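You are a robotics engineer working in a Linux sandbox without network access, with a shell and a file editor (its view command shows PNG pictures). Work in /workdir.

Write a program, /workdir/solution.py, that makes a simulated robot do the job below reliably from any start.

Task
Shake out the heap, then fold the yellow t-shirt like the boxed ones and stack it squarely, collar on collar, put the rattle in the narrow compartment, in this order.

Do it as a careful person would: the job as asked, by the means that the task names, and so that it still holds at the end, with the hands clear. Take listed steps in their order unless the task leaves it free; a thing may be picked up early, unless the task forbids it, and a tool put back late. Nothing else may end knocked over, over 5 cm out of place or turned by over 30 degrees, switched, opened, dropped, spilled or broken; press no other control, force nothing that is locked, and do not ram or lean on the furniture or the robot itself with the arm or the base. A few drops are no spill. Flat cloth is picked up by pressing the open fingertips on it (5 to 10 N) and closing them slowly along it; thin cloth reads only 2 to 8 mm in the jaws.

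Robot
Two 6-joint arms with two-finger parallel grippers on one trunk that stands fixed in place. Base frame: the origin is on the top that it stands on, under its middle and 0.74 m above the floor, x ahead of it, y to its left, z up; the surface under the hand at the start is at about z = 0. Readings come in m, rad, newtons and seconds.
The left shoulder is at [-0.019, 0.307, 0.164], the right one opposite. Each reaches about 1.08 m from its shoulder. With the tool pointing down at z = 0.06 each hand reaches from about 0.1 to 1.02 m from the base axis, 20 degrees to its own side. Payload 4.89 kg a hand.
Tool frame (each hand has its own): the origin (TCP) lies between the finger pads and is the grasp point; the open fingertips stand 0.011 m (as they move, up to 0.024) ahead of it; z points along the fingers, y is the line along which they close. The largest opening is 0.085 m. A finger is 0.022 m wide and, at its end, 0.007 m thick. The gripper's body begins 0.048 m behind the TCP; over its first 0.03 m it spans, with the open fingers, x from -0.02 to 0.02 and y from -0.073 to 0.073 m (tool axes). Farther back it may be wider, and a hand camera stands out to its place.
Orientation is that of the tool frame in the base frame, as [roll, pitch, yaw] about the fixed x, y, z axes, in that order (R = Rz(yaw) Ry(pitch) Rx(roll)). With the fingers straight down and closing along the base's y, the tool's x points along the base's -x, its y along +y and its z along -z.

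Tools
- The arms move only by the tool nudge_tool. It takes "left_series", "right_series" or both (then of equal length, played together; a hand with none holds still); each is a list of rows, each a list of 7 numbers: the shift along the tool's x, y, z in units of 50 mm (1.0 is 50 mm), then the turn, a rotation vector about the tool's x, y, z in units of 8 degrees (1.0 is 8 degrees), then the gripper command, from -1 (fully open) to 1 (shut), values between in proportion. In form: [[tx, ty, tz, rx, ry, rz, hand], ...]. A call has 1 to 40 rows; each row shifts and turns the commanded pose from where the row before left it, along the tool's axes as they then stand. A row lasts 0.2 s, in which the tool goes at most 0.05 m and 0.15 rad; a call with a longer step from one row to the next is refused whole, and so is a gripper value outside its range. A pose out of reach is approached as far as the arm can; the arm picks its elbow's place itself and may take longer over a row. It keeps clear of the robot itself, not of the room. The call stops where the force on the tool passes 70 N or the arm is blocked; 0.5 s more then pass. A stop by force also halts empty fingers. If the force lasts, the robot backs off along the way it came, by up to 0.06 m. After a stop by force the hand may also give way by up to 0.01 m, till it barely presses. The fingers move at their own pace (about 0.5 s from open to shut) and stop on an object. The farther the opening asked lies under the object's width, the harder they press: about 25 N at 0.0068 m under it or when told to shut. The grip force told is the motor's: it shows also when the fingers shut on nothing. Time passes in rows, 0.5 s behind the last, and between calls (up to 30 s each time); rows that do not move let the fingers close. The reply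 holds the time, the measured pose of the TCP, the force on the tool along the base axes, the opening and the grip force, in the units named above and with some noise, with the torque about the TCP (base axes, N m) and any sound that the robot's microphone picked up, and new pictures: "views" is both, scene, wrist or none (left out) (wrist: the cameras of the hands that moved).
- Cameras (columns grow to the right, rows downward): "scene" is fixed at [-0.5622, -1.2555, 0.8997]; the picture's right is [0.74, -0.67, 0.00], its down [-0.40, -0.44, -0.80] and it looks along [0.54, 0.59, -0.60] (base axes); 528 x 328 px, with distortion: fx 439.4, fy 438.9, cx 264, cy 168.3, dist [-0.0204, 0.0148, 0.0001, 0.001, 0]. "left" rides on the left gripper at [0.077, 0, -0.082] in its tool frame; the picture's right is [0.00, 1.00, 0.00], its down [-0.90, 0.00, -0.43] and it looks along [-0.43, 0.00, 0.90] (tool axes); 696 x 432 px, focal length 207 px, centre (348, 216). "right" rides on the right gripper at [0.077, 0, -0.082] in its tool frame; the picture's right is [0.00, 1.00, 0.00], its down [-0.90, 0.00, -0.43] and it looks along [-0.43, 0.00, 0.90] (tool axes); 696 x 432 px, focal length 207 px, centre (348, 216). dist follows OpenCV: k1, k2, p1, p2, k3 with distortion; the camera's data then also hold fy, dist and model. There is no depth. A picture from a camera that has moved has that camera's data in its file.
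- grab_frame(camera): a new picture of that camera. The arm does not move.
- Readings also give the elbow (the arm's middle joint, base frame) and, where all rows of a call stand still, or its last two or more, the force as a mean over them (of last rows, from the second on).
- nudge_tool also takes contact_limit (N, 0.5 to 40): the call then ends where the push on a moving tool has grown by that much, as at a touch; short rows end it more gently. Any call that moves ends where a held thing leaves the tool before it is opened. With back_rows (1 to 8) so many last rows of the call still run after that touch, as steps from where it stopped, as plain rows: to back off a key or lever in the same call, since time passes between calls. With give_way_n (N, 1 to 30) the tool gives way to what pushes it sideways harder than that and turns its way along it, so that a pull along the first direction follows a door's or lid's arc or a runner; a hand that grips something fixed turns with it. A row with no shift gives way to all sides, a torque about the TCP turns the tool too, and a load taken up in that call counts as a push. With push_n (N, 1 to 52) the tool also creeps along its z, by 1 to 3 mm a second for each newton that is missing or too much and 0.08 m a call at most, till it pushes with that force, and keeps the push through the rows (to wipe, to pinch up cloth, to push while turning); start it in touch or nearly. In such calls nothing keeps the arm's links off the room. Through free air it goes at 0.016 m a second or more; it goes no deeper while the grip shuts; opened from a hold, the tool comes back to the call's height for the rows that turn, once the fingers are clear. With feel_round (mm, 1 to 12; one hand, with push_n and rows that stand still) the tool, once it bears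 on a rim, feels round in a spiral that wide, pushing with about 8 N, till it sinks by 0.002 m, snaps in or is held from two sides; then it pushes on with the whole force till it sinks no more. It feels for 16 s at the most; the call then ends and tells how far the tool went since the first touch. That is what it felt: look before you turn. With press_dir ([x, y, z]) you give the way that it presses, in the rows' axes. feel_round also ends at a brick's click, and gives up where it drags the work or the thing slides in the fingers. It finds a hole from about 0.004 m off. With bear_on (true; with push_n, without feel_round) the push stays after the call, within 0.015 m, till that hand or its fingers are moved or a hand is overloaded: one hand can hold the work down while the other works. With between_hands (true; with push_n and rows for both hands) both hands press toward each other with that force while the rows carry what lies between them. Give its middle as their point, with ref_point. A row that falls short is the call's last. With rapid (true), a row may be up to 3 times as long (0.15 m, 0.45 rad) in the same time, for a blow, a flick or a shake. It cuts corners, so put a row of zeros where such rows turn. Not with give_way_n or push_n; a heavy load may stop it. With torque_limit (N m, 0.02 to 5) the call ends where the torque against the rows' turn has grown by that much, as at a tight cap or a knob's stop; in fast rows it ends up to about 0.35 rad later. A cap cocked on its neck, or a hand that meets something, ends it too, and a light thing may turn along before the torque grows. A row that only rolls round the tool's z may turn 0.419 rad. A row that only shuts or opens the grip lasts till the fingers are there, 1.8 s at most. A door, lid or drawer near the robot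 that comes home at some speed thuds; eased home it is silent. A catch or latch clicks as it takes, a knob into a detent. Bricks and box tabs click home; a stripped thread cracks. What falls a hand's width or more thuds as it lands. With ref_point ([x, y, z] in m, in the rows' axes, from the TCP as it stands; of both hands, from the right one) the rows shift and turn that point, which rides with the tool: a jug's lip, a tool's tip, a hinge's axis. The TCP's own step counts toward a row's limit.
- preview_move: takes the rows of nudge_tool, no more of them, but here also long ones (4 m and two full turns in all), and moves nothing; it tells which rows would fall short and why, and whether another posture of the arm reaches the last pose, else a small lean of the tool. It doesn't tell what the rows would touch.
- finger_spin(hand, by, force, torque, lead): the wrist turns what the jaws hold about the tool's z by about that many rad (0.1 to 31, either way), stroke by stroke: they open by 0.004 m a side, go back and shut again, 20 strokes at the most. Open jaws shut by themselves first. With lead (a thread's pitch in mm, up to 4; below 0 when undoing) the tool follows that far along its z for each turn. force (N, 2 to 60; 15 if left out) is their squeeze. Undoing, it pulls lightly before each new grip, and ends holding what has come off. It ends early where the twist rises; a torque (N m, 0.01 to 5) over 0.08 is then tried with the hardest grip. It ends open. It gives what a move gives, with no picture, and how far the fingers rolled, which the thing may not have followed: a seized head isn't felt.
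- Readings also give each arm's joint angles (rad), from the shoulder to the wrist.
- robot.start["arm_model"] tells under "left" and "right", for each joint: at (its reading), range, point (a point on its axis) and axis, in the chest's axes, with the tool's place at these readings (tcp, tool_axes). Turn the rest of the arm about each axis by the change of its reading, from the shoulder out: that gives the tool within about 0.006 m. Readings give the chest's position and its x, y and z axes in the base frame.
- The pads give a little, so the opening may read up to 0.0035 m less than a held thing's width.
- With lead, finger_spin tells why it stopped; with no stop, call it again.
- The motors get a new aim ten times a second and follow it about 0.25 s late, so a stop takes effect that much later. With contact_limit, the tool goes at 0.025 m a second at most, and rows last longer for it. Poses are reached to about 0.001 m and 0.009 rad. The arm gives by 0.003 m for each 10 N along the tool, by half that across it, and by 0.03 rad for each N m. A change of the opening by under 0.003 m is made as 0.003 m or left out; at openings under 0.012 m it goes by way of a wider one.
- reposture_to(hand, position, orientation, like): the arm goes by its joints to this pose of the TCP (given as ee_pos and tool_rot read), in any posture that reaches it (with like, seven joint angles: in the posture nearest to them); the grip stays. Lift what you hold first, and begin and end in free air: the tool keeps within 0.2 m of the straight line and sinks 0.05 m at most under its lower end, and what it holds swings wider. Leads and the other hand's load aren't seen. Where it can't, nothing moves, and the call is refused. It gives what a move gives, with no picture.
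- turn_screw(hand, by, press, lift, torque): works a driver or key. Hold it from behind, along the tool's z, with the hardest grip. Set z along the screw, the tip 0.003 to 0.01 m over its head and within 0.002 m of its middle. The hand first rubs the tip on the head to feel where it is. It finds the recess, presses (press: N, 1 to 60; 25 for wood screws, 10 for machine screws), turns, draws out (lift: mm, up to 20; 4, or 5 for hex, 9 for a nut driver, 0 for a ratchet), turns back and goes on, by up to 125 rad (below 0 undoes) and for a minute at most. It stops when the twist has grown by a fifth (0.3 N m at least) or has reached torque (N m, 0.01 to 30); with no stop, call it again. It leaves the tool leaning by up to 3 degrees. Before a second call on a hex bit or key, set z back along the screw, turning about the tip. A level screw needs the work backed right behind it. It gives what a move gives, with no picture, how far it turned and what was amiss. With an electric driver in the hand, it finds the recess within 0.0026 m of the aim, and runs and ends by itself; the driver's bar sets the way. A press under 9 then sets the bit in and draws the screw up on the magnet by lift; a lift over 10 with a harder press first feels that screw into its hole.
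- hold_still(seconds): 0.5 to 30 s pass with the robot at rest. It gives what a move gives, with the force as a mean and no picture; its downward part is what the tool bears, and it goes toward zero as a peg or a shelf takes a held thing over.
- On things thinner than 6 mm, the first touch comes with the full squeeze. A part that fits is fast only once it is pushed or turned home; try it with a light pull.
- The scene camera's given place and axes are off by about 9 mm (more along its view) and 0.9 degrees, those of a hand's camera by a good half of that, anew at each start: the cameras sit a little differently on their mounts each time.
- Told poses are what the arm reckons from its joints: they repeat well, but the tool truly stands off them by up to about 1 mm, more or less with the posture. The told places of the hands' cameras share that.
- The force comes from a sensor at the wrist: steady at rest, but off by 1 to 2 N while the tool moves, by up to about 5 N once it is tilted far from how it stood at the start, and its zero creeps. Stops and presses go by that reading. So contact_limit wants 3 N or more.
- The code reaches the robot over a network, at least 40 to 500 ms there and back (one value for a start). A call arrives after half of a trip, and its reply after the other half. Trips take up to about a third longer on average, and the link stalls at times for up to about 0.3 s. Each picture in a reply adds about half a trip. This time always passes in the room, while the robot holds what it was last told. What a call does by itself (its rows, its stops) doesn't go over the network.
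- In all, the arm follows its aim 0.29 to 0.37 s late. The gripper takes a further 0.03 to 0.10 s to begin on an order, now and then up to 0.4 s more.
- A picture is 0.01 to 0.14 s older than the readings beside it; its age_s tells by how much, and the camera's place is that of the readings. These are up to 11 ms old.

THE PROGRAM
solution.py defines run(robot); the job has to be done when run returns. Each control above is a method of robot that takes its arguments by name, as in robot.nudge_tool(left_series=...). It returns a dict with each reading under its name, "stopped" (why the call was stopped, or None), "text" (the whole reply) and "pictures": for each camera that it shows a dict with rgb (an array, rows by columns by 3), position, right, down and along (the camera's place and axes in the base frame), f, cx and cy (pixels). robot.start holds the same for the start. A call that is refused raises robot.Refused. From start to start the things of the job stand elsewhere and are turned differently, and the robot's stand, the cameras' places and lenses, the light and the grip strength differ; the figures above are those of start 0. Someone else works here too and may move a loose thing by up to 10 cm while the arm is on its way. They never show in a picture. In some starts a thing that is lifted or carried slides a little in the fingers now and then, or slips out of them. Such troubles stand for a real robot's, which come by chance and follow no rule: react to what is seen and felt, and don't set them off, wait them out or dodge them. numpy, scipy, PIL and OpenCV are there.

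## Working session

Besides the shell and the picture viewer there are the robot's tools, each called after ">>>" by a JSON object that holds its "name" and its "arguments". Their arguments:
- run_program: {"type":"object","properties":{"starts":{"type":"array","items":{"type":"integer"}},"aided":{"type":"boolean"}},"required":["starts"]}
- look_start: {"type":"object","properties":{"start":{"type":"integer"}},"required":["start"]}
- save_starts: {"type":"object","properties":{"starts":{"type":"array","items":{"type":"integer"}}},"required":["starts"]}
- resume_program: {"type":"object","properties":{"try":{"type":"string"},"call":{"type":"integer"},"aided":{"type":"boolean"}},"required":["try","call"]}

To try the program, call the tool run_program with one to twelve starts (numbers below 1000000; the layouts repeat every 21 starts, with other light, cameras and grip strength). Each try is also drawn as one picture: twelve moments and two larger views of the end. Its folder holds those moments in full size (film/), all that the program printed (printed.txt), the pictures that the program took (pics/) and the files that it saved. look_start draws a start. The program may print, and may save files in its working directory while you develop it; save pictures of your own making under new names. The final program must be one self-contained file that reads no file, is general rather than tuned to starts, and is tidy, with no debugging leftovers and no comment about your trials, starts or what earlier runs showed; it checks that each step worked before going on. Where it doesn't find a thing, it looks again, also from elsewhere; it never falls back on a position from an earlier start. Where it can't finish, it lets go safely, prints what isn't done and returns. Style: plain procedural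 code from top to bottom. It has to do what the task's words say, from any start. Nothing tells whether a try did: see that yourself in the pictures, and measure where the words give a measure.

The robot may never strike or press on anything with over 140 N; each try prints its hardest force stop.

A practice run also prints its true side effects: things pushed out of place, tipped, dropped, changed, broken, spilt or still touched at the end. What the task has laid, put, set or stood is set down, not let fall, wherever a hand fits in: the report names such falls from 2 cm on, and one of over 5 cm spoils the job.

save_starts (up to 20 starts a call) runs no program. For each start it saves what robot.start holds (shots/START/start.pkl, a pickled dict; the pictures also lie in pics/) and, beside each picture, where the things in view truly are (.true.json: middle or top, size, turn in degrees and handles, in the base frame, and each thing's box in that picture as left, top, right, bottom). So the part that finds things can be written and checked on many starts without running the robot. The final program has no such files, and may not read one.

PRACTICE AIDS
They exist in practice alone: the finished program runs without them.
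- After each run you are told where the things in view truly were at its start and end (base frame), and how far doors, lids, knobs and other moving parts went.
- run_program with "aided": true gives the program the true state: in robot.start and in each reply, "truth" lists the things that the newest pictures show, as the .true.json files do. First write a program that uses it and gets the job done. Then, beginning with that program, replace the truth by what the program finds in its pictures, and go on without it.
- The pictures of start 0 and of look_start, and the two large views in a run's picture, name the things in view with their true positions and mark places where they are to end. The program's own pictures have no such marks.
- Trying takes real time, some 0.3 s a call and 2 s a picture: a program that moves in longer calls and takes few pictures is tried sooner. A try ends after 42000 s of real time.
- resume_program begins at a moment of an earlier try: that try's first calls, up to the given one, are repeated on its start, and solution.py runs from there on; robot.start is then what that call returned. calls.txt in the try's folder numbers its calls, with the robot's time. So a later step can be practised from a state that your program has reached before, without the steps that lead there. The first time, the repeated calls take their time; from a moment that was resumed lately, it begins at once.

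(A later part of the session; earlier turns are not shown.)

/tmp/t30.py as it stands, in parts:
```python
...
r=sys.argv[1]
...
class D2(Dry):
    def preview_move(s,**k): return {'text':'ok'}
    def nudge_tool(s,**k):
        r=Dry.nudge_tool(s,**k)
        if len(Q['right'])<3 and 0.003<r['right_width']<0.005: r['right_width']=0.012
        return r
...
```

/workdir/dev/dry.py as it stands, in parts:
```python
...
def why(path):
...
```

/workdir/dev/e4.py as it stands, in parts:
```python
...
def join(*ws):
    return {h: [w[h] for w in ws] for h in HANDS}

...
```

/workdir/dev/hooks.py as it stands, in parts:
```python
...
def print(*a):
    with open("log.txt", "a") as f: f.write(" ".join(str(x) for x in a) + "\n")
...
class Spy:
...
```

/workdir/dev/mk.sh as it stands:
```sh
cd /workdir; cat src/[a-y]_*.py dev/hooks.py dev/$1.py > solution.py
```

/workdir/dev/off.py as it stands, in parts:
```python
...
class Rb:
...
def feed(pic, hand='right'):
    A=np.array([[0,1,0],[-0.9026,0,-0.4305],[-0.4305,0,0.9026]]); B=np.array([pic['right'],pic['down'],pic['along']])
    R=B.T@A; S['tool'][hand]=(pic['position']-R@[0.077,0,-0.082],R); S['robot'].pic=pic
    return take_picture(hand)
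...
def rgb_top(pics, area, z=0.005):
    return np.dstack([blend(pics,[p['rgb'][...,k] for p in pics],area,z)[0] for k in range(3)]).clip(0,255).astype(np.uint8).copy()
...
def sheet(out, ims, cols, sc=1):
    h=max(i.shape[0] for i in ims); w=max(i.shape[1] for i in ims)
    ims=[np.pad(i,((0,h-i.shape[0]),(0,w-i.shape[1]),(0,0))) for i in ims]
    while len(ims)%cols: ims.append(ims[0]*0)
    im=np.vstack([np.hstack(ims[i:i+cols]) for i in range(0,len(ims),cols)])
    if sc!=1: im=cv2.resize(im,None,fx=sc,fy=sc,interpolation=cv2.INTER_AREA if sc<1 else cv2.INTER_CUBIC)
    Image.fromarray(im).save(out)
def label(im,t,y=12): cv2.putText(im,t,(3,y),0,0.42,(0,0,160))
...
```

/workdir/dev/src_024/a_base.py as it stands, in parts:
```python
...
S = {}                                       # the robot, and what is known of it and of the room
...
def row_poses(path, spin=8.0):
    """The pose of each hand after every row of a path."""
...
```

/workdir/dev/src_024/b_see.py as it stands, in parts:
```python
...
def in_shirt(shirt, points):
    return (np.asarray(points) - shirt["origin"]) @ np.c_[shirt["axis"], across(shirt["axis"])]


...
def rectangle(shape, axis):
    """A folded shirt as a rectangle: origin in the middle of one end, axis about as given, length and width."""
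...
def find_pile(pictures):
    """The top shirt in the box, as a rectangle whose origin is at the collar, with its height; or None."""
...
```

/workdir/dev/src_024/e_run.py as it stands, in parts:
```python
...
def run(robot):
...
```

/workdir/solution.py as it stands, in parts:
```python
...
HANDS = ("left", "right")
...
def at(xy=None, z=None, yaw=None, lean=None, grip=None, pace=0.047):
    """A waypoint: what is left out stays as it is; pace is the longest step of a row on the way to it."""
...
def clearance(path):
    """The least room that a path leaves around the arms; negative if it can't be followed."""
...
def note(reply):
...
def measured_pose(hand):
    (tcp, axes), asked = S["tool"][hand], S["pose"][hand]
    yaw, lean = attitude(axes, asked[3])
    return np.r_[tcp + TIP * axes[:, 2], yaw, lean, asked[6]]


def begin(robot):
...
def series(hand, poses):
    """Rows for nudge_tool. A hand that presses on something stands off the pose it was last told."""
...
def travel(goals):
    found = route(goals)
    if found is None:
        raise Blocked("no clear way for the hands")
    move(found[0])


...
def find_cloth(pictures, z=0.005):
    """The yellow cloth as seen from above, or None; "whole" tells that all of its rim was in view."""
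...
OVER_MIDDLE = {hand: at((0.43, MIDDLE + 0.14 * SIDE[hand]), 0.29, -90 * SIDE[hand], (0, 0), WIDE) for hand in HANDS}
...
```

```bash
cd /workdir; cat > /tmp/t33.py <<'E'
src=open('/tmp/t30.py').read().split("run(D2(")[0]
exec(src)
_mv=move
N=[0]
def move(path,**o):
    if FLAG[0]:
        rows=row_poses(path)
        print('  move', why(path))
        if FLAG[0]==2:
            for i in range(len(next(iter(rows.values())))): print('      ',{h:rows[h][i] for h in rows})
    return _mv(path,**o)
FLAG=[0]
_fh=fold_hem
def fold_hem(*a):
    FLAG[0]=2; print('strip',a[1],'wall',S['wall']); return _fh(*a)
try: run(D2(int(r.split('start')[1])))
except Exception as e: print('EXC',repr(e))
E
timeout 500 python3 /tmp/t33.py 024_start421 2>&1 | tail -110 | cut -c1-220
```

```text
   -> 
   pic 070_left.png
   pic 071_right.png
shake_by_hem
   -> 
   pic 079_left.png
   pic 080_right.png
shake_by_shoulders
   -> 
   pic 088_left.png
   pic 089_right.png
shake_by_hem
   -> 
   pic 097_left.png
   pic 098_right.png
fold_side
   pic 104_left.png
   pic 105_right.png
   -> 
fold_side
   pic 111_left.png
   pic 112_right.png
   -> 
strip {'origin': array([ 0.171, -0.086]), 'axis': array([0.993, 0.117]), 'length': np.float64(0.43670384295785003), 'width': np.float64(0.1650147655263487)} wall 0.6835
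fold_hem
  move 0.026 room right ball 20 [ 0.627 -0.108  0.115  0.031] at [ 0.586 -0.099  0.022 96.732 -0.975  8.256  0.035]
       {'left': array([  0.43 ,   0.1  ,   0.29 , -90.   ,   0.   ,   0.   ,   0.085]), 'right': array([ 0.43 , -0.18 ,  0.29 , 90.   ,  0.   ,  0.   ,  0.085])}
       {'left': array([  0.455,   0.088,   0.263, -88.878,   0.162,  -1.376,   0.077]), 'right': array([ 0.456, -0.167,  0.263, 91.122, -0.162,  1.376,  0.077])}
       {'left': array([  0.48 ,   0.075,   0.237, -87.756,   0.325,  -2.752,   0.068]), 'right': array([ 0.482, -0.153,  0.237, 92.244, -0.325,  2.752,  0.068])}
       {'left': array([  0.506,   0.063,   0.21 , -86.634,   0.487,  -4.128,   0.06 ]), 'right': array([ 0.508, -0.14 ,  0.21 , 93.366, -0.487,  4.128,  0.06 ])}
       {'left': array([  0.531,   0.05 ,   0.183, -85.512,   0.65 ,  -5.504,   0.052]), 'right': array([ 0.534, -0.126,  0.183, 94.488, -0.65 ,  5.504,  0.052])}
       {'left': array([  0.556,   0.038,   0.157, -84.39 ,   0.812,  -6.88 ,   0.043]), 'right': array([ 0.56 , -0.113,  0.157, 95.61 , -0.812,  6.88 ,  0.043])}
       {'left': array([  0.581,   0.025,   0.13 , -83.268,   0.975,  -8.256,   0.035]), 'right': array([ 0.586, -0.099,  0.13 , 96.732, -0.975,  8.256,  0.035])}
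       {'left': array([  0.581,   0.025,   0.094, -83.268,   0.975,  -8.256,   0.035]), 'right': array([ 0.586, -0.099,  0.094, 96.732, -0.975,  8.256,  0.035])}
       {'left': array([  0.581,   0.025,   0.058, -83.268,   0.975,  -8.256,   0.035]), 'right': array([ 0.586, -0.099,  0.058, 96.732, -0.975,  8.256,  0.035])}
       {'left': array([  0.581,   0.025,   0.022, -83.268,   0.975,  -8.256,   0.035]), 'right': array([ 0.586, -0.099,  0.022, 96.732, -0.975,  8.256,  0.035])}
       {'left': array([  0.581,   0.025,   0.01 , -83.268,   0.975,  -8.256,   0.035]), 'right': array([ 0.586, -0.099,  0.01 , 96.732, -0.975,  8.256,  0.035])}
       {'left': array([  0.581,   0.025,  -0.003, -83.268,   0.975,  -8.256,   0.035]), 'right': array([ 0.586, -0.099, -0.003, 96.732, -0.975,  8.256,  0.035])}
  move 0.030 room right ball 20 [ 0.622 -0.108  0.091  0.031] at [ 0.581 -0.1   -0.002 97.432 -0.975  8.256  0.026]
       {'left': array([  0.577,   0.025,  -0.002, -82.568,   0.975,  -8.256,   0.026]), 'right': array([ 0.581, -0.1  , -0.002, 97.432, -0.975,  8.256,  0.026])}
       {'left': array([  0.573,   0.024,  -0.002, -83.268,   0.975,  -8.256,   0.018]), 'right': array([ 0.577, -0.1  , -0.002, 96.732, -0.975,  8.256,  0.018])}
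       {'left': array([  0.568,   0.024,  -0.001, -82.568,   0.975,  -8.256,   0.009]), 'right': array([ 0.572, -0.101, -0.001, 97.432, -0.975,  8.256,  0.009])}
       {'left': array([  0.564,   0.023,  -0.001, -83.268,   0.975,  -8.256,   0.   ]), 'right': array([ 0.568, -0.101, -0.001, 96.732, -0.975,  8.256,  0.   ])}
       {'left': array([  0.564,   0.023,   0.003, -83.268,   0.975,  -8.256,   0.   ]), 'right': array([ 0.568, -0.101,  0.003, 96.732, -0.975,  8.256,  0.   ])}
       {'left': array([  0.551,   0.022,   0.04 , -83.268,   2.216,  -8.109,   0.   ]), 'right': array([ 0.556, -0.103,  0.038, 96.732,  0.267,  8.402,  0.   ])}
       {'left': array([  0.539,   0.02 ,   0.077, -83.268,   3.457,  -7.963,   0.   ]), 'right': array([ 0.545, -0.104,  0.073, 96.732,  1.508,  8.549,  0.   ])}
  move 0.010 room left ball 20 [ 0.112 -0.016  0.121  0.031] at [  0.153  -0.025   0.028 -83.268   0.975  -8.256   0.024]
       {'left': array([  0.516,   0.017,   0.094, -83.268,   4.285,  -7.865,   0.   ]), 'right': array([ 0.523, -0.107,  0.089, 96.732,  2.336,  8.647,  0.   ])}
       {'left': array([  0.494,   0.015,   0.111, -83.268,   5.112,  -7.767,   0.   ]), 'right': array([ 0.502, -0.109,  0.105, 96.732,  3.163,  8.744,  0.   ])}
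       {'left': array([  0.471,   0.012,   0.128, -83.268,   5.94 ,  -7.67 ,   0.   ]), 'right': array([ 0.48 , -0.112,  0.122, 96.732,  3.991,  8.842,  0.   ])}
       {'left': array([  0.44 ,   0.008,   0.135, -83.268,   6.768,  -7.572,   0.   ]), 'right': array([ 0.451, -0.115,  0.128, 96.732,  4.819,  8.94 ,  0.   ])}
       {'left': array([  0.409,   0.005,   0.142, -83.268,   7.595,  -7.474,   0.   ]), 'right': array([ 0.422, -0.119,  0.135, 96.732,  5.646,  9.037,  0.   ])}
       {'left': array([  0.378,   0.001,   0.149, -83.268,   8.423,  -7.377,   0.   ]), 'right': array([ 0.393, -0.122,  0.142, 96.732,  6.474,  9.135,  0.   ])}
       {'left': array([  0.347,  -0.002,   0.144, -83.268,   9.25 ,  -7.279,   0.   ]), 'right': array([ 0.364, -0.125,  0.137, 96.732,  7.301,  9.233,  0.   ])}
       {'left': array([  0.316,  -0.006,   0.139, -83.268,  10.078,  -7.181,   0.   ]), 'right': array([ 0.334, -0.129,  0.133, 96.732,  8.129,  9.33 ,  0.   ])}
       {'left': array([  0.286,  -0.01 ,   0.135, -83.268,  10.906,  -7.084,   0.   ]), 'right': array([ 0.305, -0.132,  0.128, 96.732,  8.957,  9.428,  0.   ])}
       {'left': array([  0.263,  -0.012,   0.12 , -83.268,  11.733,  -6.986,   0.   ]), 'right': array([ 0.284, -0.135,  0.114, 96.732,  9.784,  9.526,  0.   ])}
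       {'left': array([  0.24 ,  -0.015,   0.105, -83.268,  12.561,  -6.888,   0.   ]), 'right': array([ 0.262, -0.137,  0.1  , 96.732, 10.612,  9.623,  0.   ])}
       {'left': array([  0.218,  -0.018,   0.09 , -83.268,  13.388,  -6.79 ,   0.   ]), 'right': array([ 0.241, -0.14 ,  0.086, 96.732, 11.439,  9.721,  0.   ])}
       {'left': array([  0.205,  -0.019,   0.059, -83.268,  14.63 ,  -6.644,   0.   ]), 'right': array([ 0.229, -0.141,  0.057, 96.732, 12.681,  9.868,  0.   ])}
       {'left': array([  0.193,  -0.021,   0.028, -83.268,  15.871,  -6.497,   0.   ]), 'right': array([ 0.218, -0.143,  0.028, 96.732, 13.922, 10.014,  0.   ])}
       {'left': array([  0.193,  -0.021,   0.028, -83.268,  15.871,  -6.497,   0.016]), 'right': array([ 0.218, -0.143,  0.028, 96.732, 13.922, 10.014,  0.016])}
       {'left': array([  0.19 ,  -0.021,   0.028, -83.268,   8.423,  -7.377,   0.02 ]), 'right': array([ 0.215, -0.143,  0.028, 96.732,  6.474,  9.135,  0.02 ])}
       {'left': array([  0.187,  -0.021,   0.028, -83.268,   0.975,  -8.256,   0.024]), 'right': array([ 0.212, -0.143,  0.028, 96.732, -0.975,  8.256,  0.024])}
       {'left': array([  0.17 ,  -0.023,   0.028, -83.268,   0.975,  -8.256,   0.024]), 'right': array([ 0.195, -0.145,  0.028, 96.732, -0.975,  8.256,  0.024])}
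       {'left': array([  0.153,  -0.025,   0.028, -83.268,   0.975,  -8.256,   0.024]), 'right': array([ 0.178, -0.147,  0.028, 96.732, -0.975,  8.256,  0.024])}
       {'left': array([  0.153,  -0.025,   0.062, -83.268,   0.975,  -8.256,   0.024]), 'right': array([ 0.178, -0.147,  0.062, 96.732, -0.975,  8.256,  0.024])}
       {'left': array([  0.153,  -0.025,   0.096, -83.268,   0.975,  -8.256,   0.024]), 'right': array([ 0.178, -0.147,  0.096, 96.732, -0.975,  8.256,  0.024])}
       {'left': array([  0.153,  -0.025,   0.13 , -83.268,   0.975,  -8.256,   0.024]), 'right': array([ 0.178, -0.147,  0.13 , 96.732, -0.975,  8.256,  0.024])}
  move 0.024 room left ball 8 [0.275 0.501 0.466 0.055] at [  0.42    0.36    0.2   -10.      0.975  -8.256   0.024]
       {'left': array([  0.153,  -0.025,   0.13 , -83.268,   0.975,  -8.256,   0.024]), 'right': array([ 0.178, -0.147,  0.13 , 96.732, -0.975,  8.256,  0.024])}
       {'left': array([  0.194,  -0.025,   0.13 , -83.268,   0.975,  -8.256,   0.024]), 'right': array([ 0.214, -0.147,  0.13 , 96.732, -0.975,  8.256,  0.024])}
       {'left': array([  0.236,  -0.025,   0.13 , -83.268,   0.975,  -8.256,   0.024]), 'right': array([ 0.251, -0.147,  0.13 , 96.732, -0.975,  8.256,  0.024])}
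       {'left': array([  0.277,  -0.025,   0.13 , -83.268,   0.975,  -8.256,   0.024]), 'right': array([ 0.287, -0.147,  0.13 , 96.732, -0.975,  8.256,  0.024])}
       {'left': array([  0.319,  -0.025,   0.13 , -83.268,   0.975,  -8.256,   0.024]), 'right': array([ 0.324, -0.147,  0.13 , 96.732, -0.975,  8.256,  0.024])}
       {'left': array([  0.36 ,  -0.025,   0.13 , -83.268,   0.975,  -8.256,   0.024]), 'right': array([ 0.36 , -0.147,  0.13 , 96.732, -0.975,  8.256,  0.024])}
       {'left': array([  0.365,   0.004,   0.135, -77.632,   0.975,  -8.256,   0.024]), 'right': array([ 0.36 , -0.142,  0.137, 89.291, -0.975,  8.256,  0.024])}
       {'left': array([  0.369,   0.034,   0.141, -71.996,   0.975,  -8.256,   0.024]), 'right': array([ 0.36 , -0.136,  0.144, 81.85 , -0.975,  8.256,  0.024])}
       {'left': array([  0.374,   0.064,   0.146, -66.36 ,   0.975,  -8.256,   0.024]), 'right': array([ 0.36 , -0.13 ,  0.151, 74.409, -0.975,  8.256,  0.024])}
       {'left': array([  0.378,   0.093,   0.152, -60.724,   0.975,  -8.256,   0.024]), 'right': array([ 0.36 , -0.124,  0.158, 66.968, -0.975,  8.256,  0.024])}
       {'left': array([  0.383,   0.123,   0.157, -55.088,   0.975,  -8.256,   0.024]), 'right': array([ 0.36 , -0.119,  0.165, 59.527, -0.975,  8.256,  0.024])}
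       {'left': array([  0.388,   0.152,   0.162, -49.452,   0.975,  -8.256,   0.024]), 'right': array([ 0.36 , -0.113,  0.172, 52.087, -0.975,  8.256,  0.024])}
       {'left': array([  0.392,   0.182,   0.168, -43.816,   0.975,  -8.256,   0.024]), 'right': array([ 0.36 , -0.107,  0.178, 44.646, -0.975,  8.256,  0.024])}
       {'left': array([  0.397,   0.212,   0.173, -38.18 ,   0.975,  -8.256,   0.024]), 'right': array([ 0.36 , -0.102,  0.185, 37.205, -0.975,  8.256,  0.024])}
       {'left': array([  0.402,   0.241,   0.178, -32.544,   0.975,  -8.256,   0.024]), 'right': array([ 0.36 , -0.096,  0.192, 29.764, -0.975,  8.256,  0.024])}
       {'left': array([  0.406,   0.271,   0.184, -26.908,   0.975,  -8.256,   0.024]), 'right': array([ 0.36 , -0.09 ,  0.199, 22.323, -0.975,  8.256,  0.024])}
       {'left': array([  0.411,   0.301,   0.189, -21.272,   0.975,  -8.256,   0.024]), 'right': array([ 0.36 , -0.084,  0.206, 14.882, -0.975,  8.256,  0.024])}
       {'left': array([  0.415,   0.33 ,   0.195, -15.636,   0.975,  -8.256,   0.024]), 'right': array([ 0.36 , -0.079,  0.213,  7.441, -0.975,  8.256,  0.024])}
       {'left': array([  0.42 ,   0.36 ,   0.2  , -10.   ,   0.975,  -8.256,   0.024]), 'right': array([ 0.36 , -0.073,  0.22 ,  0.   , -0.975,  8.256,  0.024])}
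       {'left': array([  0.42 ,   0.36 ,   0.2  , -10.   ,   0.487,  -4.128,   0.055]), 'right': array([ 0.329, -0.073,  0.22 ,  0.   , -3.487,  4.128,  0.055])}
       {'left': array([  0.42 ,   0.36 ,   0.2  , -10.   ,   0.   ,   0.   ,   0.085]), 'right': array([ 0.298, -0.073,  0.22 ,  0.   , -6.   ,  0.   ,  0.085])}
       {'left': array([  0.42 ,   0.36 ,   0.2  , -10.   ,   0.   ,   0.   ,   0.085]), 'right': array([ 0.298, -0.073,  0.22 ,  0.   , -6.   ,  0.   ,  0.085])}
   pic 120_right.png
  move 0.035 room left ball 0 [0.06 0.42 0.1  0.08] at [  0.42    0.36    0.2   -10.      0.      0.      0.085]
       {'left': array([  0.42 ,   0.36 ,   0.2  , -10.   ,   0.   ,   0.   ,   0.085]), 'right': array([ 0.298, -0.073,  0.22 ,  0.   , -6.   ,  0.   ,  0.085])}
       {'left': array([ 0.421,  0.353,  0.207, -9.231,  0.   ,  0.   ,  0.085]), 'right': array([ 0.311, -0.115,  0.225,  0.   , -5.538,  0.   ,  0.085])}
       {'left': array([ 0.422,  0.346,  0.214, -8.462,  0.   ,  0.   ,  0.085]), 'right': array([ 0.323, -0.157,  0.231,  0.   , -5.077,  0.   ,  0.085])}
       {'left': array([ 0.422,  0.339,  0.221, -7.692,  0.   ,  0.   ,  0.085]), 'right': array([ 0.336, -0.199,  0.236,  0.   , -4.615,  0.   ,  0.085])}
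       {'left': array([ 0.423,  0.332,  0.228, -6.923,  0.   ,  0.   ,  0.085]), 'right': array([ 0.348, -0.241,  0.242,  0.   , -4.154,  0.   ,  0.085])}
       {'left': array([ 0.424,  0.325,  0.235, -6.154,  0.   ,  0.   ,  0.085]), 'right': array([ 0.361, -0.283,  0.247,  0.   , -3.692,  0.   ,  0.085])}
       {'left': array([ 0.425,  0.318,  0.242, -5.385,  0.   ,  0.   ,  0.085]), 'right': array([ 0.373, -0.325,  0.252,  0.   , -3.231,  0.   ,  0.085])}
       {'left': array([ 0.425,  0.312,  0.248, -4.615,  0.   ,  0.   ,  0.085]), 'right': array([ 0.385, -0.368,  0.258,  0.   , -2.769,  0.   ,  0.085])}
       {'left': array([ 0.426,  0.305,  0.255, -3.846,  0.   ,  0.   ,  0.085]), 'right': array([ 0.398, -0.41 ,  0.263,  0.   , -2.308,  0.   ,  0.085])}
       {'left': array([ 0.427,  0.298,  0.262, -3.077,  0.   ,  0.   ,  0.085]), 'right': array([ 0.41 , -0.452,  0.268,  0.   , -1.846,  0.   ,  0.085])}
       {'left': array([ 0.428,  0.291,  0.269, -2.308,  0.   ,  0.   ,  0.085]), 'right': array([ 0.423, -0.494,  0.274,  0.   , -1.385,  0.   ,  0.085])}
       {'left': array([ 0.428,  0.284,  0.276, -1.538,  0.   ,  0.   ,  0.085]), 'right': array([ 0.435, -0.536,  0.279,  0.   , -0.923,  0.   ,  0.085])}
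       {'left': array([ 0.429,  0.277,  0.283, -0.769,  0.   ,  0.   ,  0.085]), 'right': array([ 0.448, -0.578,  0.285,  0.   , -0.462,  0.   ,  0.085])}
       {'left': array([0.43 , 0.27 , 0.29 , 0.   , 0.   , 0.   , 0.085]), 'right': array([ 0.46 , -0.62 ,  0.29 ,  0.   ,  0.   ,  0.   ,  0.085])}
       {'left': array([0.43 , 0.27 , 0.29 , 0.   , 0.   , 0.   , 0.085]), 'right': array([ 0.46 , -0.62 ,  0.29 ,  0.   ,  0.   ,  0.   ,  0.085])}
EXC IndexError('pop from empty list')
```

```bash
cd /workdir; cp solution.py dev/solution_024.py; cat > dev/e30.py <<'E'
def pv(path, tag):
    rows = row_poses(path)
    r = S["robot"].preview_move(**{h + "_series": series(h, rows[h]) for h in rows})
    print(tag, "model %.3f" % clearance(path), "|", r["text"].replace("\n", " ")[:700])
def run(robot):
    open("/workdir/dev/e30.py").read()
    begin(Spy(robot)); S["wall"] = 0.6835
    try:
        travel(OVER_MIDDLE)
        L = lambda x, y, z, lx, ly, g=0.0: at((x, y), z, -83.3, (lx, ly), g, 0.04)
        R = lambda x, y, z, lx, ly, g=0.0: at((x, y), z, 96.7, (lx, ly), g, 0.04)
        move({"left": [L(0.378, 0.001, 0.149, 8.4, -7.4)], "right": [R(0.393, -0.122, 0.142, 6.5, 9.1)]})
        path = {"left": [L(0.286, -0.01, 0.135, 10.9, -7.1), L(0.218, -0.018, 0.09, 13.4, -6.8), L(0.193, -0.021, 0.028, 15.9, -6.5), L(0.193, -0.021, 0.028, 15.9, -6.5, 0.016), L(0.187, -0.021, 0.028, 1, -8.3, 0.024), L(0.17, -0.023, 0.028, 1, -8.3, 0.024), L(0.153, -0.025, 0.028, 1, -8.3, 0.024), L(0.153, -0.025, 0.13, 1, -8.3, 0.024)],
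                "right": [R(0.305, -0.132, 0.128, 9, 9.4), R(0.241, -0.14, 0.086, 11.4, 9.7), R(0.218, -0.143, 0.028, 13.9, 10), R(0.218, -0.143, 0.028, 13.9, 10, 0.016), R(0.212, -0.143, 0.028, -1, 8.3, 0.024), R(0.195, -0.145, 0.028, -1, 8.3, 0.024), R(0.178, -0.147, 0.028, -1, 8.3, 0.024), R(0.178, -0.147, 0.13, -1, 8.3, 0.024)]}
        pv(path, "both")
        rows = row_poses(path)
        r = S["robot"].nudge_tool(views="scene", **{h + "_series": series(h, rows[h]) for h in rows})
        print(r["text"])
        note(r)
        for h in HANDS: print(h, measured_pose(h), S["angles"][h])
    except Exception:
        print(traceback.format_exc())
E
sh dev/mk.sh e30; tail -3 solution.py
```

```text
        for h in HANDS: print(h, measured_pose(h), S["angles"][h])
    except Exception:
        print(traceback.format_exc())
```

>>> {"name": "run_program", "arguments": {"starts": [421]}}

```text
start 421: the program ran to its end; ended at 8 s after 4 calls; force stops 0; side effects: none; picture: runs/025_start421/film.png
truly, at the start (base frame, m): yellow t-shirt middle [0.552, -0.71, 0.028], its own corners (two of the hem, then the upper outer ends) [[0.496, -0.676, 0.002], [0.499, -0.768, 0.002], [0.522, -0.802, 0.001], [0.532, -0.619, 0.001]], the middle of its top edge [0.642, -0.757, 0.002], 20% lying open; rattle middle [0.03, 0.112, 0.016], turned -144.0 degrees; narrow compartment top [0.007, -0.677, 0.004], turned -100.0 degrees; folded red t-shirt middle [0.177, -0.708, 0.035], turned -99.0 degrees; folded green t-shirt middle [0.183, -0.715, 0.014], turned -100.0 degrees; keepsake box middle [0.142, -0.7, 0.015], turned -100.0 degrees
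truly, at the end (base frame, m): yellow t-shirt middle [0.552, -0.71, 0.028], its own corners (two of the hem, then the upper outer ends) [[0.496, -0.676, 0.002], [0.499, -0.768, 0.002], [0.522, -0.802, 0.001], [0.532, -0.619, 0.001]], the middle of its top edge [0.642, -0.757, 0.002], 20% lying open; rattle middle [0.03, 0.112, 0.016], turned -144.0 degrees; narrow compartment top [0.007, -0.677, 0.004], turned -100.0 degrees
```

```bash
cd /workdir; cat runs/025_start421/log.txt
```

```text
  1 move 14 rows t=3.6 dt=3.6 real 9 l [0.43  0.1   0.315] w=0.0851 F=[0.1, 0.3, -0.3] r [ 0.431 -0.18   0.314] w=0.0851 F=[0.0, -0.2, 0.2] 
  2 move  5 rows t=5.2 dt=1.6 real 5 l [0.374 0.004 0.172] w=0.0000 F=[0.1, 0.4, 0.4] r [ 0.39  -0.126  0.166] w=0.0000 F=[-0.3, -0.2, 0.4] 
both model 0.020 | right hand would fall short: row 8 (row 8: the arm would meet the robot's body; short by 0.007 m and 0.0 rad; another posture of the arm reaches the last pose)
  3 move 16 rows t=7.6 dt=2.4 real 8 l [ 0.187 -0.018  0.051] w=0.0000 F=[0.0, -0.2, 0.8] r [ 0.216 -0.147  0.056] w=0.0000 F=[0.3, 0.0, 0.3] 
t: 7.6
left_ee_pos: [0.1869, -0.0182, 0.0513]
left_tool_rot: [2.875, 0.145, 1.667]
left_force: [0.0, -0.2, 0.8]
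left_ft_torque: [0.07, 0.04, 0.05]
left_width: 0.0
left_finger_force: 32.6
left_joint angles: [1.096, 0.175, 0.0, 2.367, 2.775, 1.766, -0.38]
left_elbow: [0.0883, 0.3511, 0.5831]
right_ee_pos: [0.2157, -0.1471, 0.0563]
right_tool_rot: [-2.884, 0.141, -1.435]
right_force: [0.3, 0.0, 0.3]
right_ft_torque: [0.03, 0.06, 0.05]
right_width: 0.0
right_finger_force: 34.0
right_joint angles: [0.607, -0.281, 0.0, 2.777, 2.791, 1.566, -1.08]
right_elbow: [-0.0411, -0.4809, 0.572]
right hand out of reach, approached as far as the arm can: row 8 (row 8: the arm would meet the robot's body; short by 0.007 m and 0.0 rad)
left joints allow a turn about the tool's z of: [2.618, -3.316]
right joints allow a turn about the tool's z of: [4.014, -1.92]
chest position: [0.0001, 0.0001, 0.1641]
chest axes: [[1.0, 0.0, 0.0], [0.0, 1.0, 0.0], [0.0, 0.0, 1.0]]
left [  0.194  -0.021   0.028 -83.372  16.035  -6.6     0.   ] [ 1.096  0.175  0.     2.367  2.775  1.766 -0.38 ]
right [ 0.221 -0.143  0.033 96.733 13.601  9.831  0.   ] [ 0.607 -0.281  0.     2.777  2.791  1.566 -1.08 ]
```

```bash
cd /workdir; cp dev/solution_024.py solution.py; cat > dev/stages.py <<'E'
# top views of the last stages of clean runs
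exec(open('/workdir/dev/off.py').read())
def load(f):
    pic={k:np.array(v) if isinstance(v,list) else v for k,v in json.load(open(f[:-3]+'json')).items()}; pic['rgb']=np.array(Image.open(f).convert('RGB')); return pic
num=lambda f:int(f.split('/')[-1].split('_')[0])
ims=[]
for r in sys.argv[2:]:
    r=glob.glob('/workdir/runs/%s_start%s'%(sys.argv[1],r))[0]
    st=int(r.split('start')[1]); begin(Rb(st)); S['wall']=0.74
    fs=sorted(glob.glob(r+'/pics/*_right.png')+glob.glob(r+'/pics/*_left.png'),key=num)[2:]
    P=[feed(load(f),'left' if 'left' in f.split('/')[-1] else 'right') for f in fs]
    for i,p in enumerate(P):
        if i and p['position'][1]<-0.55 and P[i-1]['position'][1]<-0.55 and abs(p['position'][1]-P[i-1]['position'][1]-0.12)<0.01 and abs(p['position'][0]-P[i-1]['position'][0])<0.01: ip=i
    k=[i for i in range(ip+1,len(P)) if P[i]['position'][1]<-0.55][0]
    for name,pp,z in (('flat',P[ip-9:ip-7],0.005),('strip',P[ip-5:ip-3],0.008),('hem',[P[ip-3]],0.012),('turned',[P[ip-2]],0.012),('stack',[P[k]],0.058)):
        c=find_cloth(pp,z); m=(c['outline'].min(0)+c['outline'].max(0))/2
        hx,hy={'flat':(0.24,0.26),'strip':(0.24,0.15)}.get(name,(0.16,0.15))
        im=rgb_top(pp,(m[0]-hx,m[1]-hy,m[0]+hx,m[1]+hy),z)
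        if name in('hem','turned','stack'): im=cv2.resize(im,None,fx=1.3,fy=1.3,interpolation=cv2.INTER_CUBIC)
        im=im[:320]; im=np.pad(im,((0,320-im.shape[0]),(0,0),(0,0))); label(im,'%d %s'%(st,name)); ims.append(im)
rows=[np.hstack(ims[i:i+5]) for i in range(0,len(ims),5)]
sheet('/workdir/v/stages.png',rows,1)
E
python3 dev/stages.py 024 426 430 433 428
```

```text
(no output)
```

View /workdir/v/stages.png

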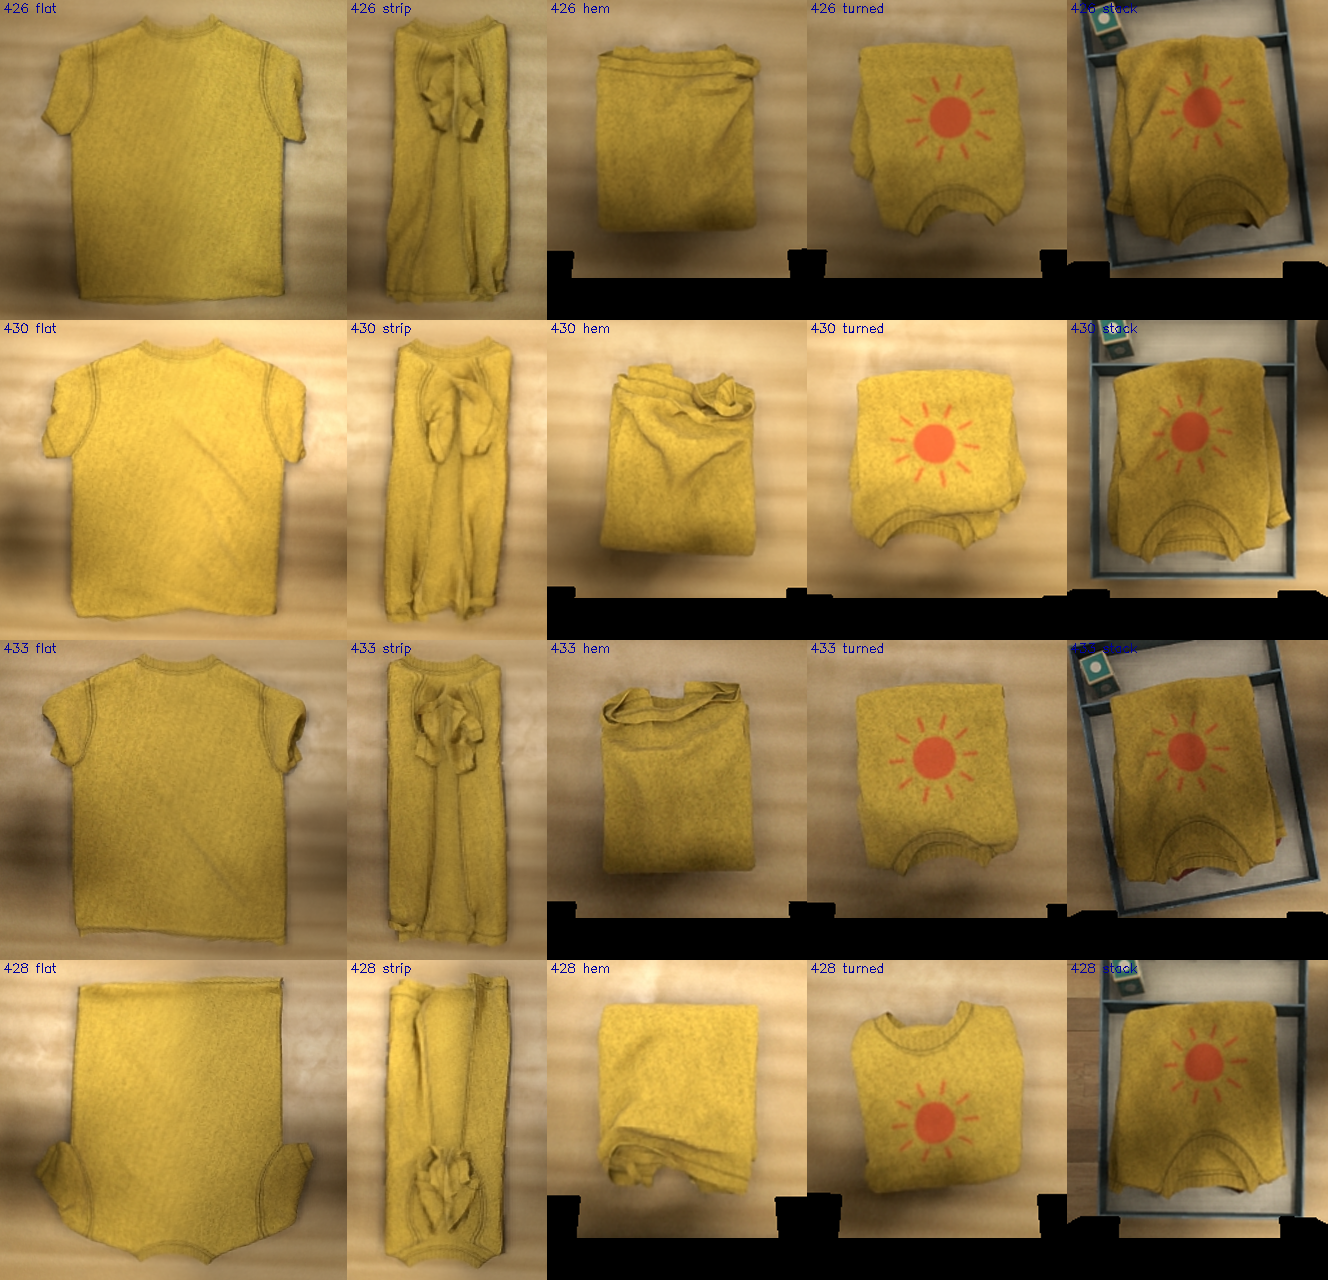

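```bash
cd /workdir; cat > dev/turned.py <<'E'
exec(open('/workdir/dev/off.py').read())
def load(f):
    pic={k:np.array(v) if isinstance(v,list) else v for k,v in json.load(open(f[:-3]+'json')).items()}; pic['rgb']=np.array(Image.open(f).convert('RGB')); return pic
num=lambda f:int(f.split('/')[-1].split('_')[0])
ims=[]
for r in sorted(glob.glob('/workdir/runs/%s_start*'%sys.argv[1])):
    st=int(r.split('start')[1]); begin(Rb(st)); S['wall']=0.74
    fs=sorted(glob.glob(r+'/pics/*_right.png'),key=num)[1:]
    P=[feed(load(f)) for f in fs]; ip=0
    for i,p in enumerate(P):
        if i and p['position'][1]<-0.55 and P[i-1]['position'][1]<-0.55 and abs(p['position'][1]-P[i-1]['position'][1]-0.12)<0.01 and abs(p['position'][0]-P[i-1]['position'][0])<0.01: ip=i
    if ip<8: continue
    k=[i for i in range(ip+1,len(P)) if P[i]['position'][1]<-0.55][0]
    out=[]
    for name,pp,z in (('hem',[P[ip-3]],0.012),('turned',[P[ip-2]],0.012),('stack',[P[k]],0.058)):
        c=find_cloth(pp,z); m=(c['outline'].min(0)+c['outline'].max(0))/2
        ax=np.array([1.,0])
        if name!='hem':
            d=np.median(c['print'],0)-c['inside'].mean(0); ax=ax*np.sign(d[0])
            if name=='stack': ax=find_pile(P[ip-1:ip+1])['axis']
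        pk=rectangle(c,ax); u,v=in_shirt(pk,c['outline']).T
        out.append('%s L %.0f W %.0f span %.0f out %.0f'%(name,pk['length']*1e3,pk['width']*1e3,np.ptp(v)*1e3,1e3*(np.abs(v).max()-pk['width']/2))+(' print %.0f %+.0f'%tuple(1e3*in_shirt(pk,np.median(c['print'],0))) if name!='hem' else ''))
        im=rgb_top(pp,(m[0]-0.15,m[1]-0.13,m[0]+0.15,m[1]+0.13),z); im=cv2.resize(im,None,fx=1.25,fy=1.25,interpolation=cv2.INTER_CUBIC)[:250,:216]; label(im,'%d %s'%(st,name)); ims.append(im)
    print(st,' | '.join(out))
sheet('/workdir/v/turned.png',ims,6)
E
python3 dev/turned.py 024
```

```text
423 hem L 213 W 171 span 176 out 3 | turned L 211 W 172 span 178 out 3 print 136 +5 | stack L 224 W 172 span 190 out 11 print 148 +1
424 hem L 210 W 195 span 197 out 1 | turned L 214 W 198 span 211 out 7 print 144 -3 | stack L 226 W 192 span 201 out 6 print 154 -4
425 hem L 220 W 182 span 189 out 4 | turned L 219 W 189 span 198 out 5 print 144 +14 | stack L 229 W 180 span 193 out 7 print 150 +12
426 hem L 213 W 179 span 190 out 8 | turned L 221 W 184 span 198 out 13 print 129 -14 | stack L 233 W 191 span 208 out 9 print 150 -13
427 hem L 213 W 174 span 182 out 5 | turned L 213 W 182 span 199 out 9 print 126 +3 | stack L 228 W 185 span 195 out 7 print 147 +5
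428 hem L 214 W 180 span 183 out 2 | turned L 211 W 185 span 196 out 6 print 137 -7 | stack L 224 W 185 span 204 out 10 print 152 -9
430 hem L 217 W 165 span 178 out 8 | turned L 206 W 185 span 203 out 12 print 119 -0 | stack L 229 W 188 span 205 out 10 print 145 +5
433 hem L 219 W 169 span 174 out 3 | turned L 216 W 174 span 182 out 4 print 129 -2 | stack L 228 W 175 span 195 out 12 print 145 -1
436 hem L 216 W 187 span 197 out 5 | turned L 216 W 189 span 195 out 3 print 141 -6 | stack L 224 W 188 span 194 out 3 print 146 -7
439 hem L 214 W 182 span 184 out 1 | turned L 211 W 188 span 197 out 5 print 137 -1 | stack L 220 W 186 span 193 out 4 print 149 -1
440 hem L 215 W 183 span 187 out 3 | turned L 216 W 186 span 194 out 4 print 136 +9 | stack L 229 W 186 span 199 out 10 print 152 +9
```

View /workdir/v/turned.png

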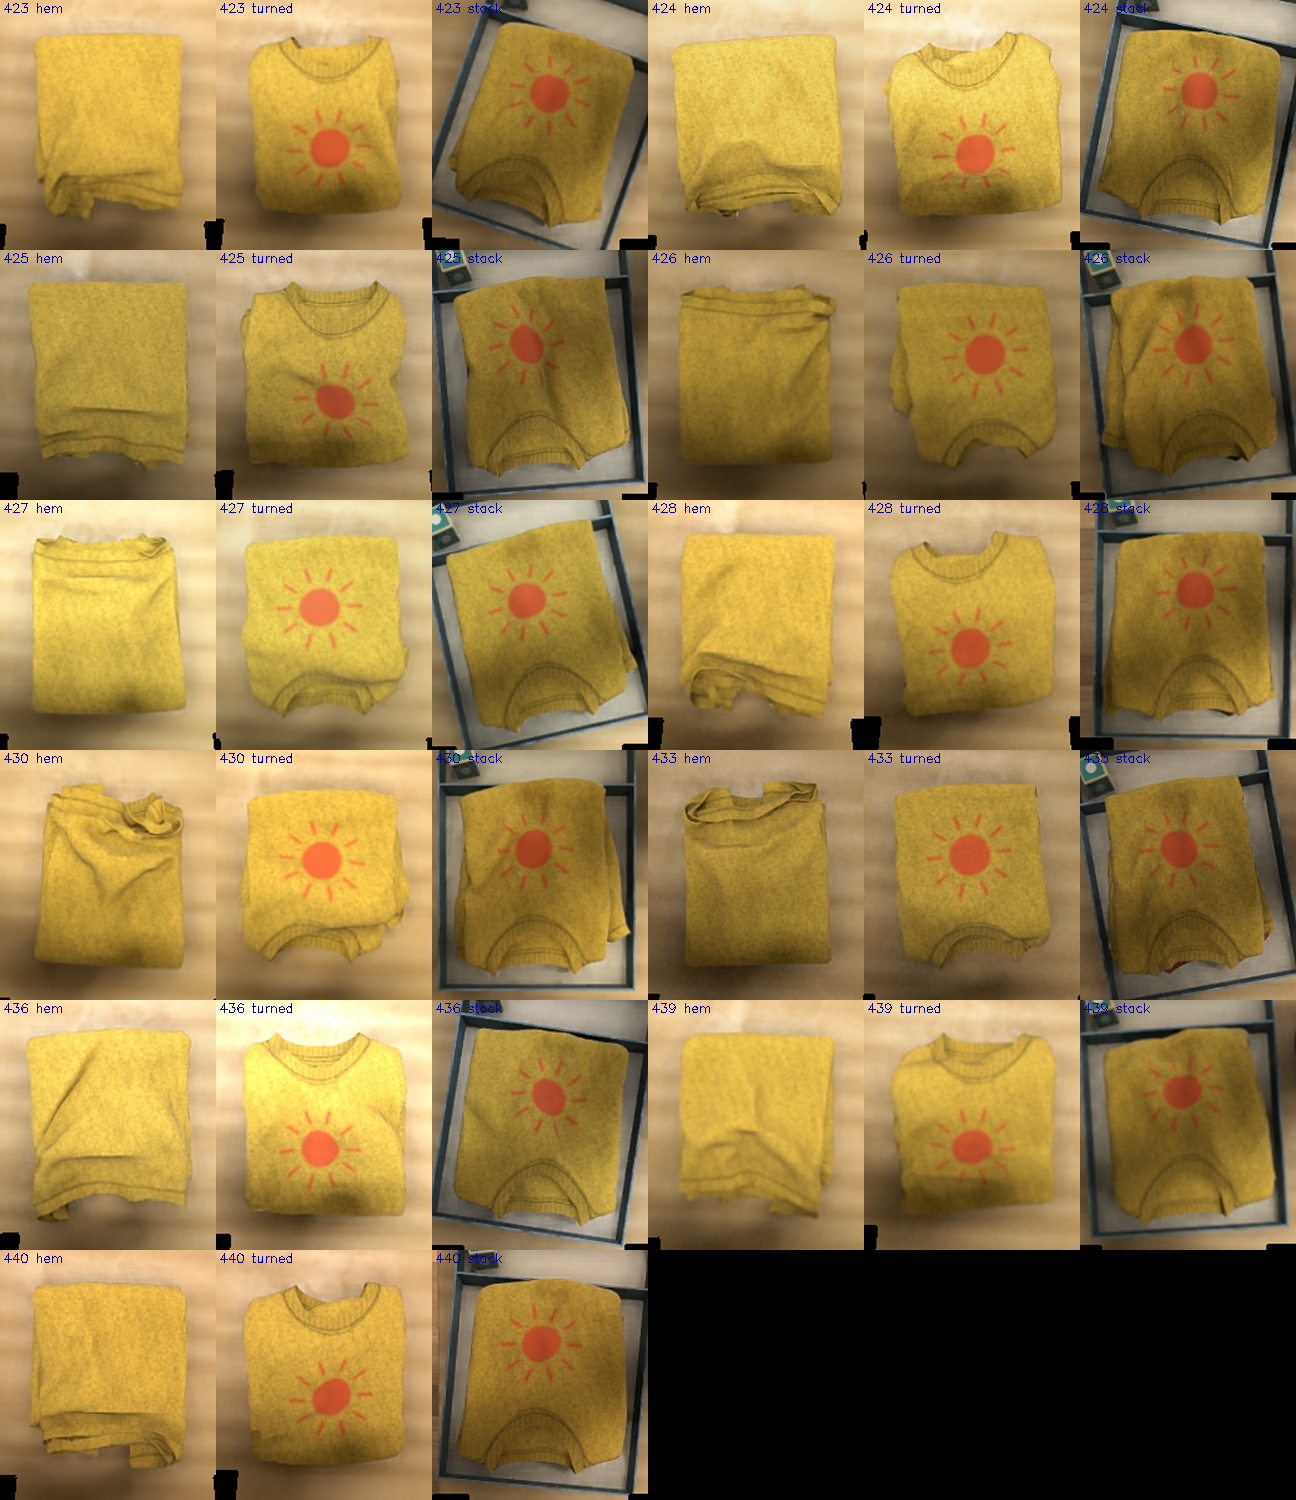

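```bash
cd /workdir; for r in runs/020_* runs/023_*; do echo $r; awk '/> turn_over/{f=1} f&&/plan room/{print "   ",$0} /< turn_over/{print "   ",$0; f=0; g=2} g>0&&/^(NEAT|FACE)/{print "   ",$0; g--}' $r/log.txt | cut -c1-200; done
```

```text
runs/020_start212
      plan room 0.035 cpu 0.0 {'left': array([  0.442,   0.026,  -0.003, -94.462,  -0.65 ,  -8.333,   0.035]), 'right': array([ 0.434, -0.098, -0.003, 85.538,  0.65 ,  8.333,  0.035])}  
    STAGE t=410 < turn_over origin=[ 0.63  -0.033] axis=[-0.999 -0.035] length=0.228 width=0.185
    NEAT p019 True origin=[ 0.63  -0.033] axis=[-0.999 -0.035] length=0.228 width=0.185 want 0.225 0.186 out 0.004 0.002
    FACE True 0.0024 [0.129 0.007]
runs/020_start213
runs/020_start214
runs/020_start215
runs/020_start216
runs/020_start217
runs/020_start218
runs/020_start219
runs/020_start220
runs/020_start223
runs/020_start230
      plan room 0.035 cpu 0.0 {'left': array([  0.388,   0.023,  -0.003, -87.498,   0.365,  -8.35 ,   0.035]), 'right': array([ 0.391, -0.101, -0.003, 92.502, -0.365,  8.35 ,  0.035])}  
    STAGE t=225 < turn_over origin=[ 0.58  -0.023] axis=[-0.995 -0.102] length=0.214 width=0.185
    NEAT p014 True origin=[ 0.58  -0.023] axis=[-0.995 -0.102] length=0.214 width=0.185 want 0.219 0.183 out 0.007 0.002
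    FACE True 0.0024 [0.128 0.004]
runs/020_start232
runs/023_start315
      plan room 0.025 cpu 0.0 {'left': array([  0.452,   0.026,  -0.003, -89.043,   0.14 ,  -8.359,   0.035]), 'right': array([ 0.453, -0.098, -0.003, 90.957, -0.14 ,  8.359,  0.035])} 
    STAGE t=238 < turn_over origin=[ 0.254 -0.053] axis=[0.995 0.101] length=0.214 width=0.174
    NEAT p015 True origin=[ 0.254 -0.053] axis=[0.995 0.101] length=0.214 width=0.174 want 0.225 0.185 out 0.003 0.003
    FACE True 0.0026 [0.142 0.004]
runs/023_start316
runs/023_start321
      plan room 0.035 cpu 0.0 {'left': array([   0.414,    0.039,   -0.003, -100.352,   -1.501,   -8.217,    0.035]), 'right': array([ 0.388, -0.082, -0.003, 79.648,  1.501,  8.217,  0.035])} 
    STAGE t=329 < turn_over origin=[ 0.588 -0.063] axis=[-0.978  0.207] length=0.225 width=0.191
    NEAT p018 True origin=[ 0.588 -0.063] axis=[-0.978  0.207] length=0.225 width=0.191 want 0.225 0.185 out 0.007 0.002
    FACE True 0.0024 [ 0.13  -0.008]
runs/023_start322
runs/023_start326
      plan room 0.029 cpu 0.0 {'left': array([  0.452,   0.012,  -0.003, -90.883,  -0.129,  -8.358,   0.035]), 'right': array([ 0.449, -0.112, -0.003, 89.117,  0.129,  8.358,  0.035])} 
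    STAGE t=184 < turn_over origin=[ 0.256 -0.051] axis=[ 1.    -0.001] length=0.209 width=0.172
    NEAT p012 True origin=[ 0.256 -0.051] axis=[ 1.    -0.001] length=0.209 width=0.172 want 0.227 0.188 out 0.003 0.003
    FACE True 0.0023 [ 0.131 -0.003]
runs/023_start327
      plan room 0.025 cpu 0.0 {'left': array([  0.448,   0.028,  -0.003, -85.901,   0.597,  -8.331,   0.035]), 'right': array([ 0.453, -0.095, -0.003, 94.099, -0.597,  8.331,  0.035])} 
    STAGE t=144 < turn_over origin=[ 0.265 -0.038] axis=[1.    0.019] length=0.221 width=0.196
    NEAT p010 True origin=[ 0.265 -0.038] axis=[1.    0.019] length=0.221 width=0.196 want 0.226 0.186 out 0.005 0.004
    FACE True 0.0023 [ 0.138 -0.003]
      plan room 0.035 cpu 0.0 {'left': array([  0.434,   0.037,  -0.003, -91.481,  -0.216,  -8.35 ,   0.035]), 'right': array([ 0.427, -0.087, -0.003, 88.519,  0.216,  8.35 ,  0.035])} 
    STAGE t=369 < turn_over origin=[ 0.635 -0.03 ] axis=[-1.     0.011] length=0.229 width=0.184
    NEAT p022 True origin=[ 0.635 -0.03 ] axis=[-1.     0.011] length=0.229 width=0.184 want 0.227 0.186 out 0.008 0.002
    FACE True 0.0026 [0.131 0.001]
runs/023_start329
      plan room 0.018 cpu 0.0 {'left': array([  0.434,   0.027,  -0.003, -91.308,  -0.191,  -8.353,   0.035]), 'right': array([ 0.428, -0.097, -0.003, 88.692,  0.191,  8.353,  0.035])} 
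    STAGE t=182 < turn_over origin=[ 0.252 -0.009] axis=[ 0.991 -0.135] length=0.226 width=0.183
    NEAT p012 True origin=[ 0.252 -0.009] axis=[ 0.991 -0.135] length=0.226 width=0.183 want 0.226 0.186 out 0.014 0.002
    FACE True 0.0023 [ 0.134 -0.008]
      plan room 0.035 cpu 0.0 {'left': array([  0.463,   0.045,  -0.003, -98.329,  -1.211,  -8.272,   0.035]), 'right': array([ 0.445, -0.078, -0.003, 81.671,  1.211,  8.272,  0.035])} 
    STAGE t=494 < turn_over origin=[ 0.645 -0.031] axis=[-0.998  0.068] length=0.241 width=0.176
    NEAT p029 True origin=[ 0.645 -0.031] axis=[-0.998  0.068] length=0.241 width=0.176 want 0.225 0.185 out 0.004 0.002
    FACE True 0.0023 [ 0.126 -0.003]
runs/023_start330
      plan room 0.035 cpu 0.0 {'left': array([  0.422,   0.011,  -0.003, -87.794,   0.322,  -8.351,   0.035]), 'right': array([ 0.429, -0.113, -0.003, 92.206, -0.322,  8.351,  0.035])} 
    STAGE t=274 < turn_over origin=[ 0.65  -0.036] axis=[-0.996 -0.084] length=0.242 width=0.19
    NEAT p016 True origin=[ 0.65  -0.036] axis=[-0.996 -0.084] length=0.242 width=0.19 want 0.227 0.188 out 0.012 0.003
    FACE True 0.0019 [ 0.138 -0.005]
runs/023_start331
      plan room 0.035 cpu 0.0 {'left': array([  0.427,   0.016,  -0.003, -90.411,  -0.06 ,  -8.339,   0.035]), 'right': array([ 0.433, -0.109, -0.003, 89.589,  0.06 ,  8.339,  0.035])} 
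    STAGE t=488 < turn_over origin=[ 0.665 -0.057] axis=[-0.999  0.046] length=0.246 width=0.2
    NEAT p024 False origin=[ 0.665 -0.057] axis=[-0.999  0.046] length=0.246 width=0.2 want 0.226 0.186 out 0.013 0.002
runs/023_start332
      plan room 0.021 cpu 0.0 {'left': array([  0.437,   0.001,  -0.003, -98.308,  -1.208,  -8.272,   0.035]), 'right': array([ 0.419, -0.122, -0.003, 81.692,  1.208,  8.272,  0.035])} 
    STAGE t=256 < turn_over origin=[ 0.236 -0.031] axis=[ 0.989 -0.15 ] length=0.247 width=0.188
    NEAT p015 False origin=[ 0.236 -0.031] axis=[ 0.989 -0.15 ] length=0.247 width=0.188 want 0.226 0.186 out 0.013 0.003
runs/023_start333
      plan room 0.027 cpu 0.0 {'left': array([  0.438,   0.023,  -0.003, -86.133,   0.564,  -8.34 ,   0.035]), 'right': array([ 0.445, -0.101, -0.003, 93.867, -0.564,  8.34 ,  0.035])} 
    STAGE t=204 < turn_over origin=[ 0.243 -0.049] axis=[0.997 0.071] length=0.228 width=0.182
    NEAT p014 True origin=[ 0.243 -0.049] axis=[0.997 0.071] length=0.228 width=0.182 want 0.225 0.186 out 0.004 0.002
    FACE True 0.0022 [0.141 0.005]
runs/023_start334
      plan room 0.018 cpu 0.0 {'left': array([  0.427,   0.021,  -0.003, -93.135,  -0.456,  -8.331,   0.035]), 'right': array([ 0.426, -0.103, -0.003, 86.865,  0.456,  8.331,  0.035])} 
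    STAGE t=458 < turn_over origin=[ 0.242 -0.046] axis=[1.    0.013] length=0.236 width=0.188
    NEAT p023 True origin=[ 0.242 -0.046] axis=[1.    0.013] length=0.236 width=0.188 want 0.229 0.188 out 0.010 0.001
    FACE True 0.0020 [ 0.142 -0.001]
```

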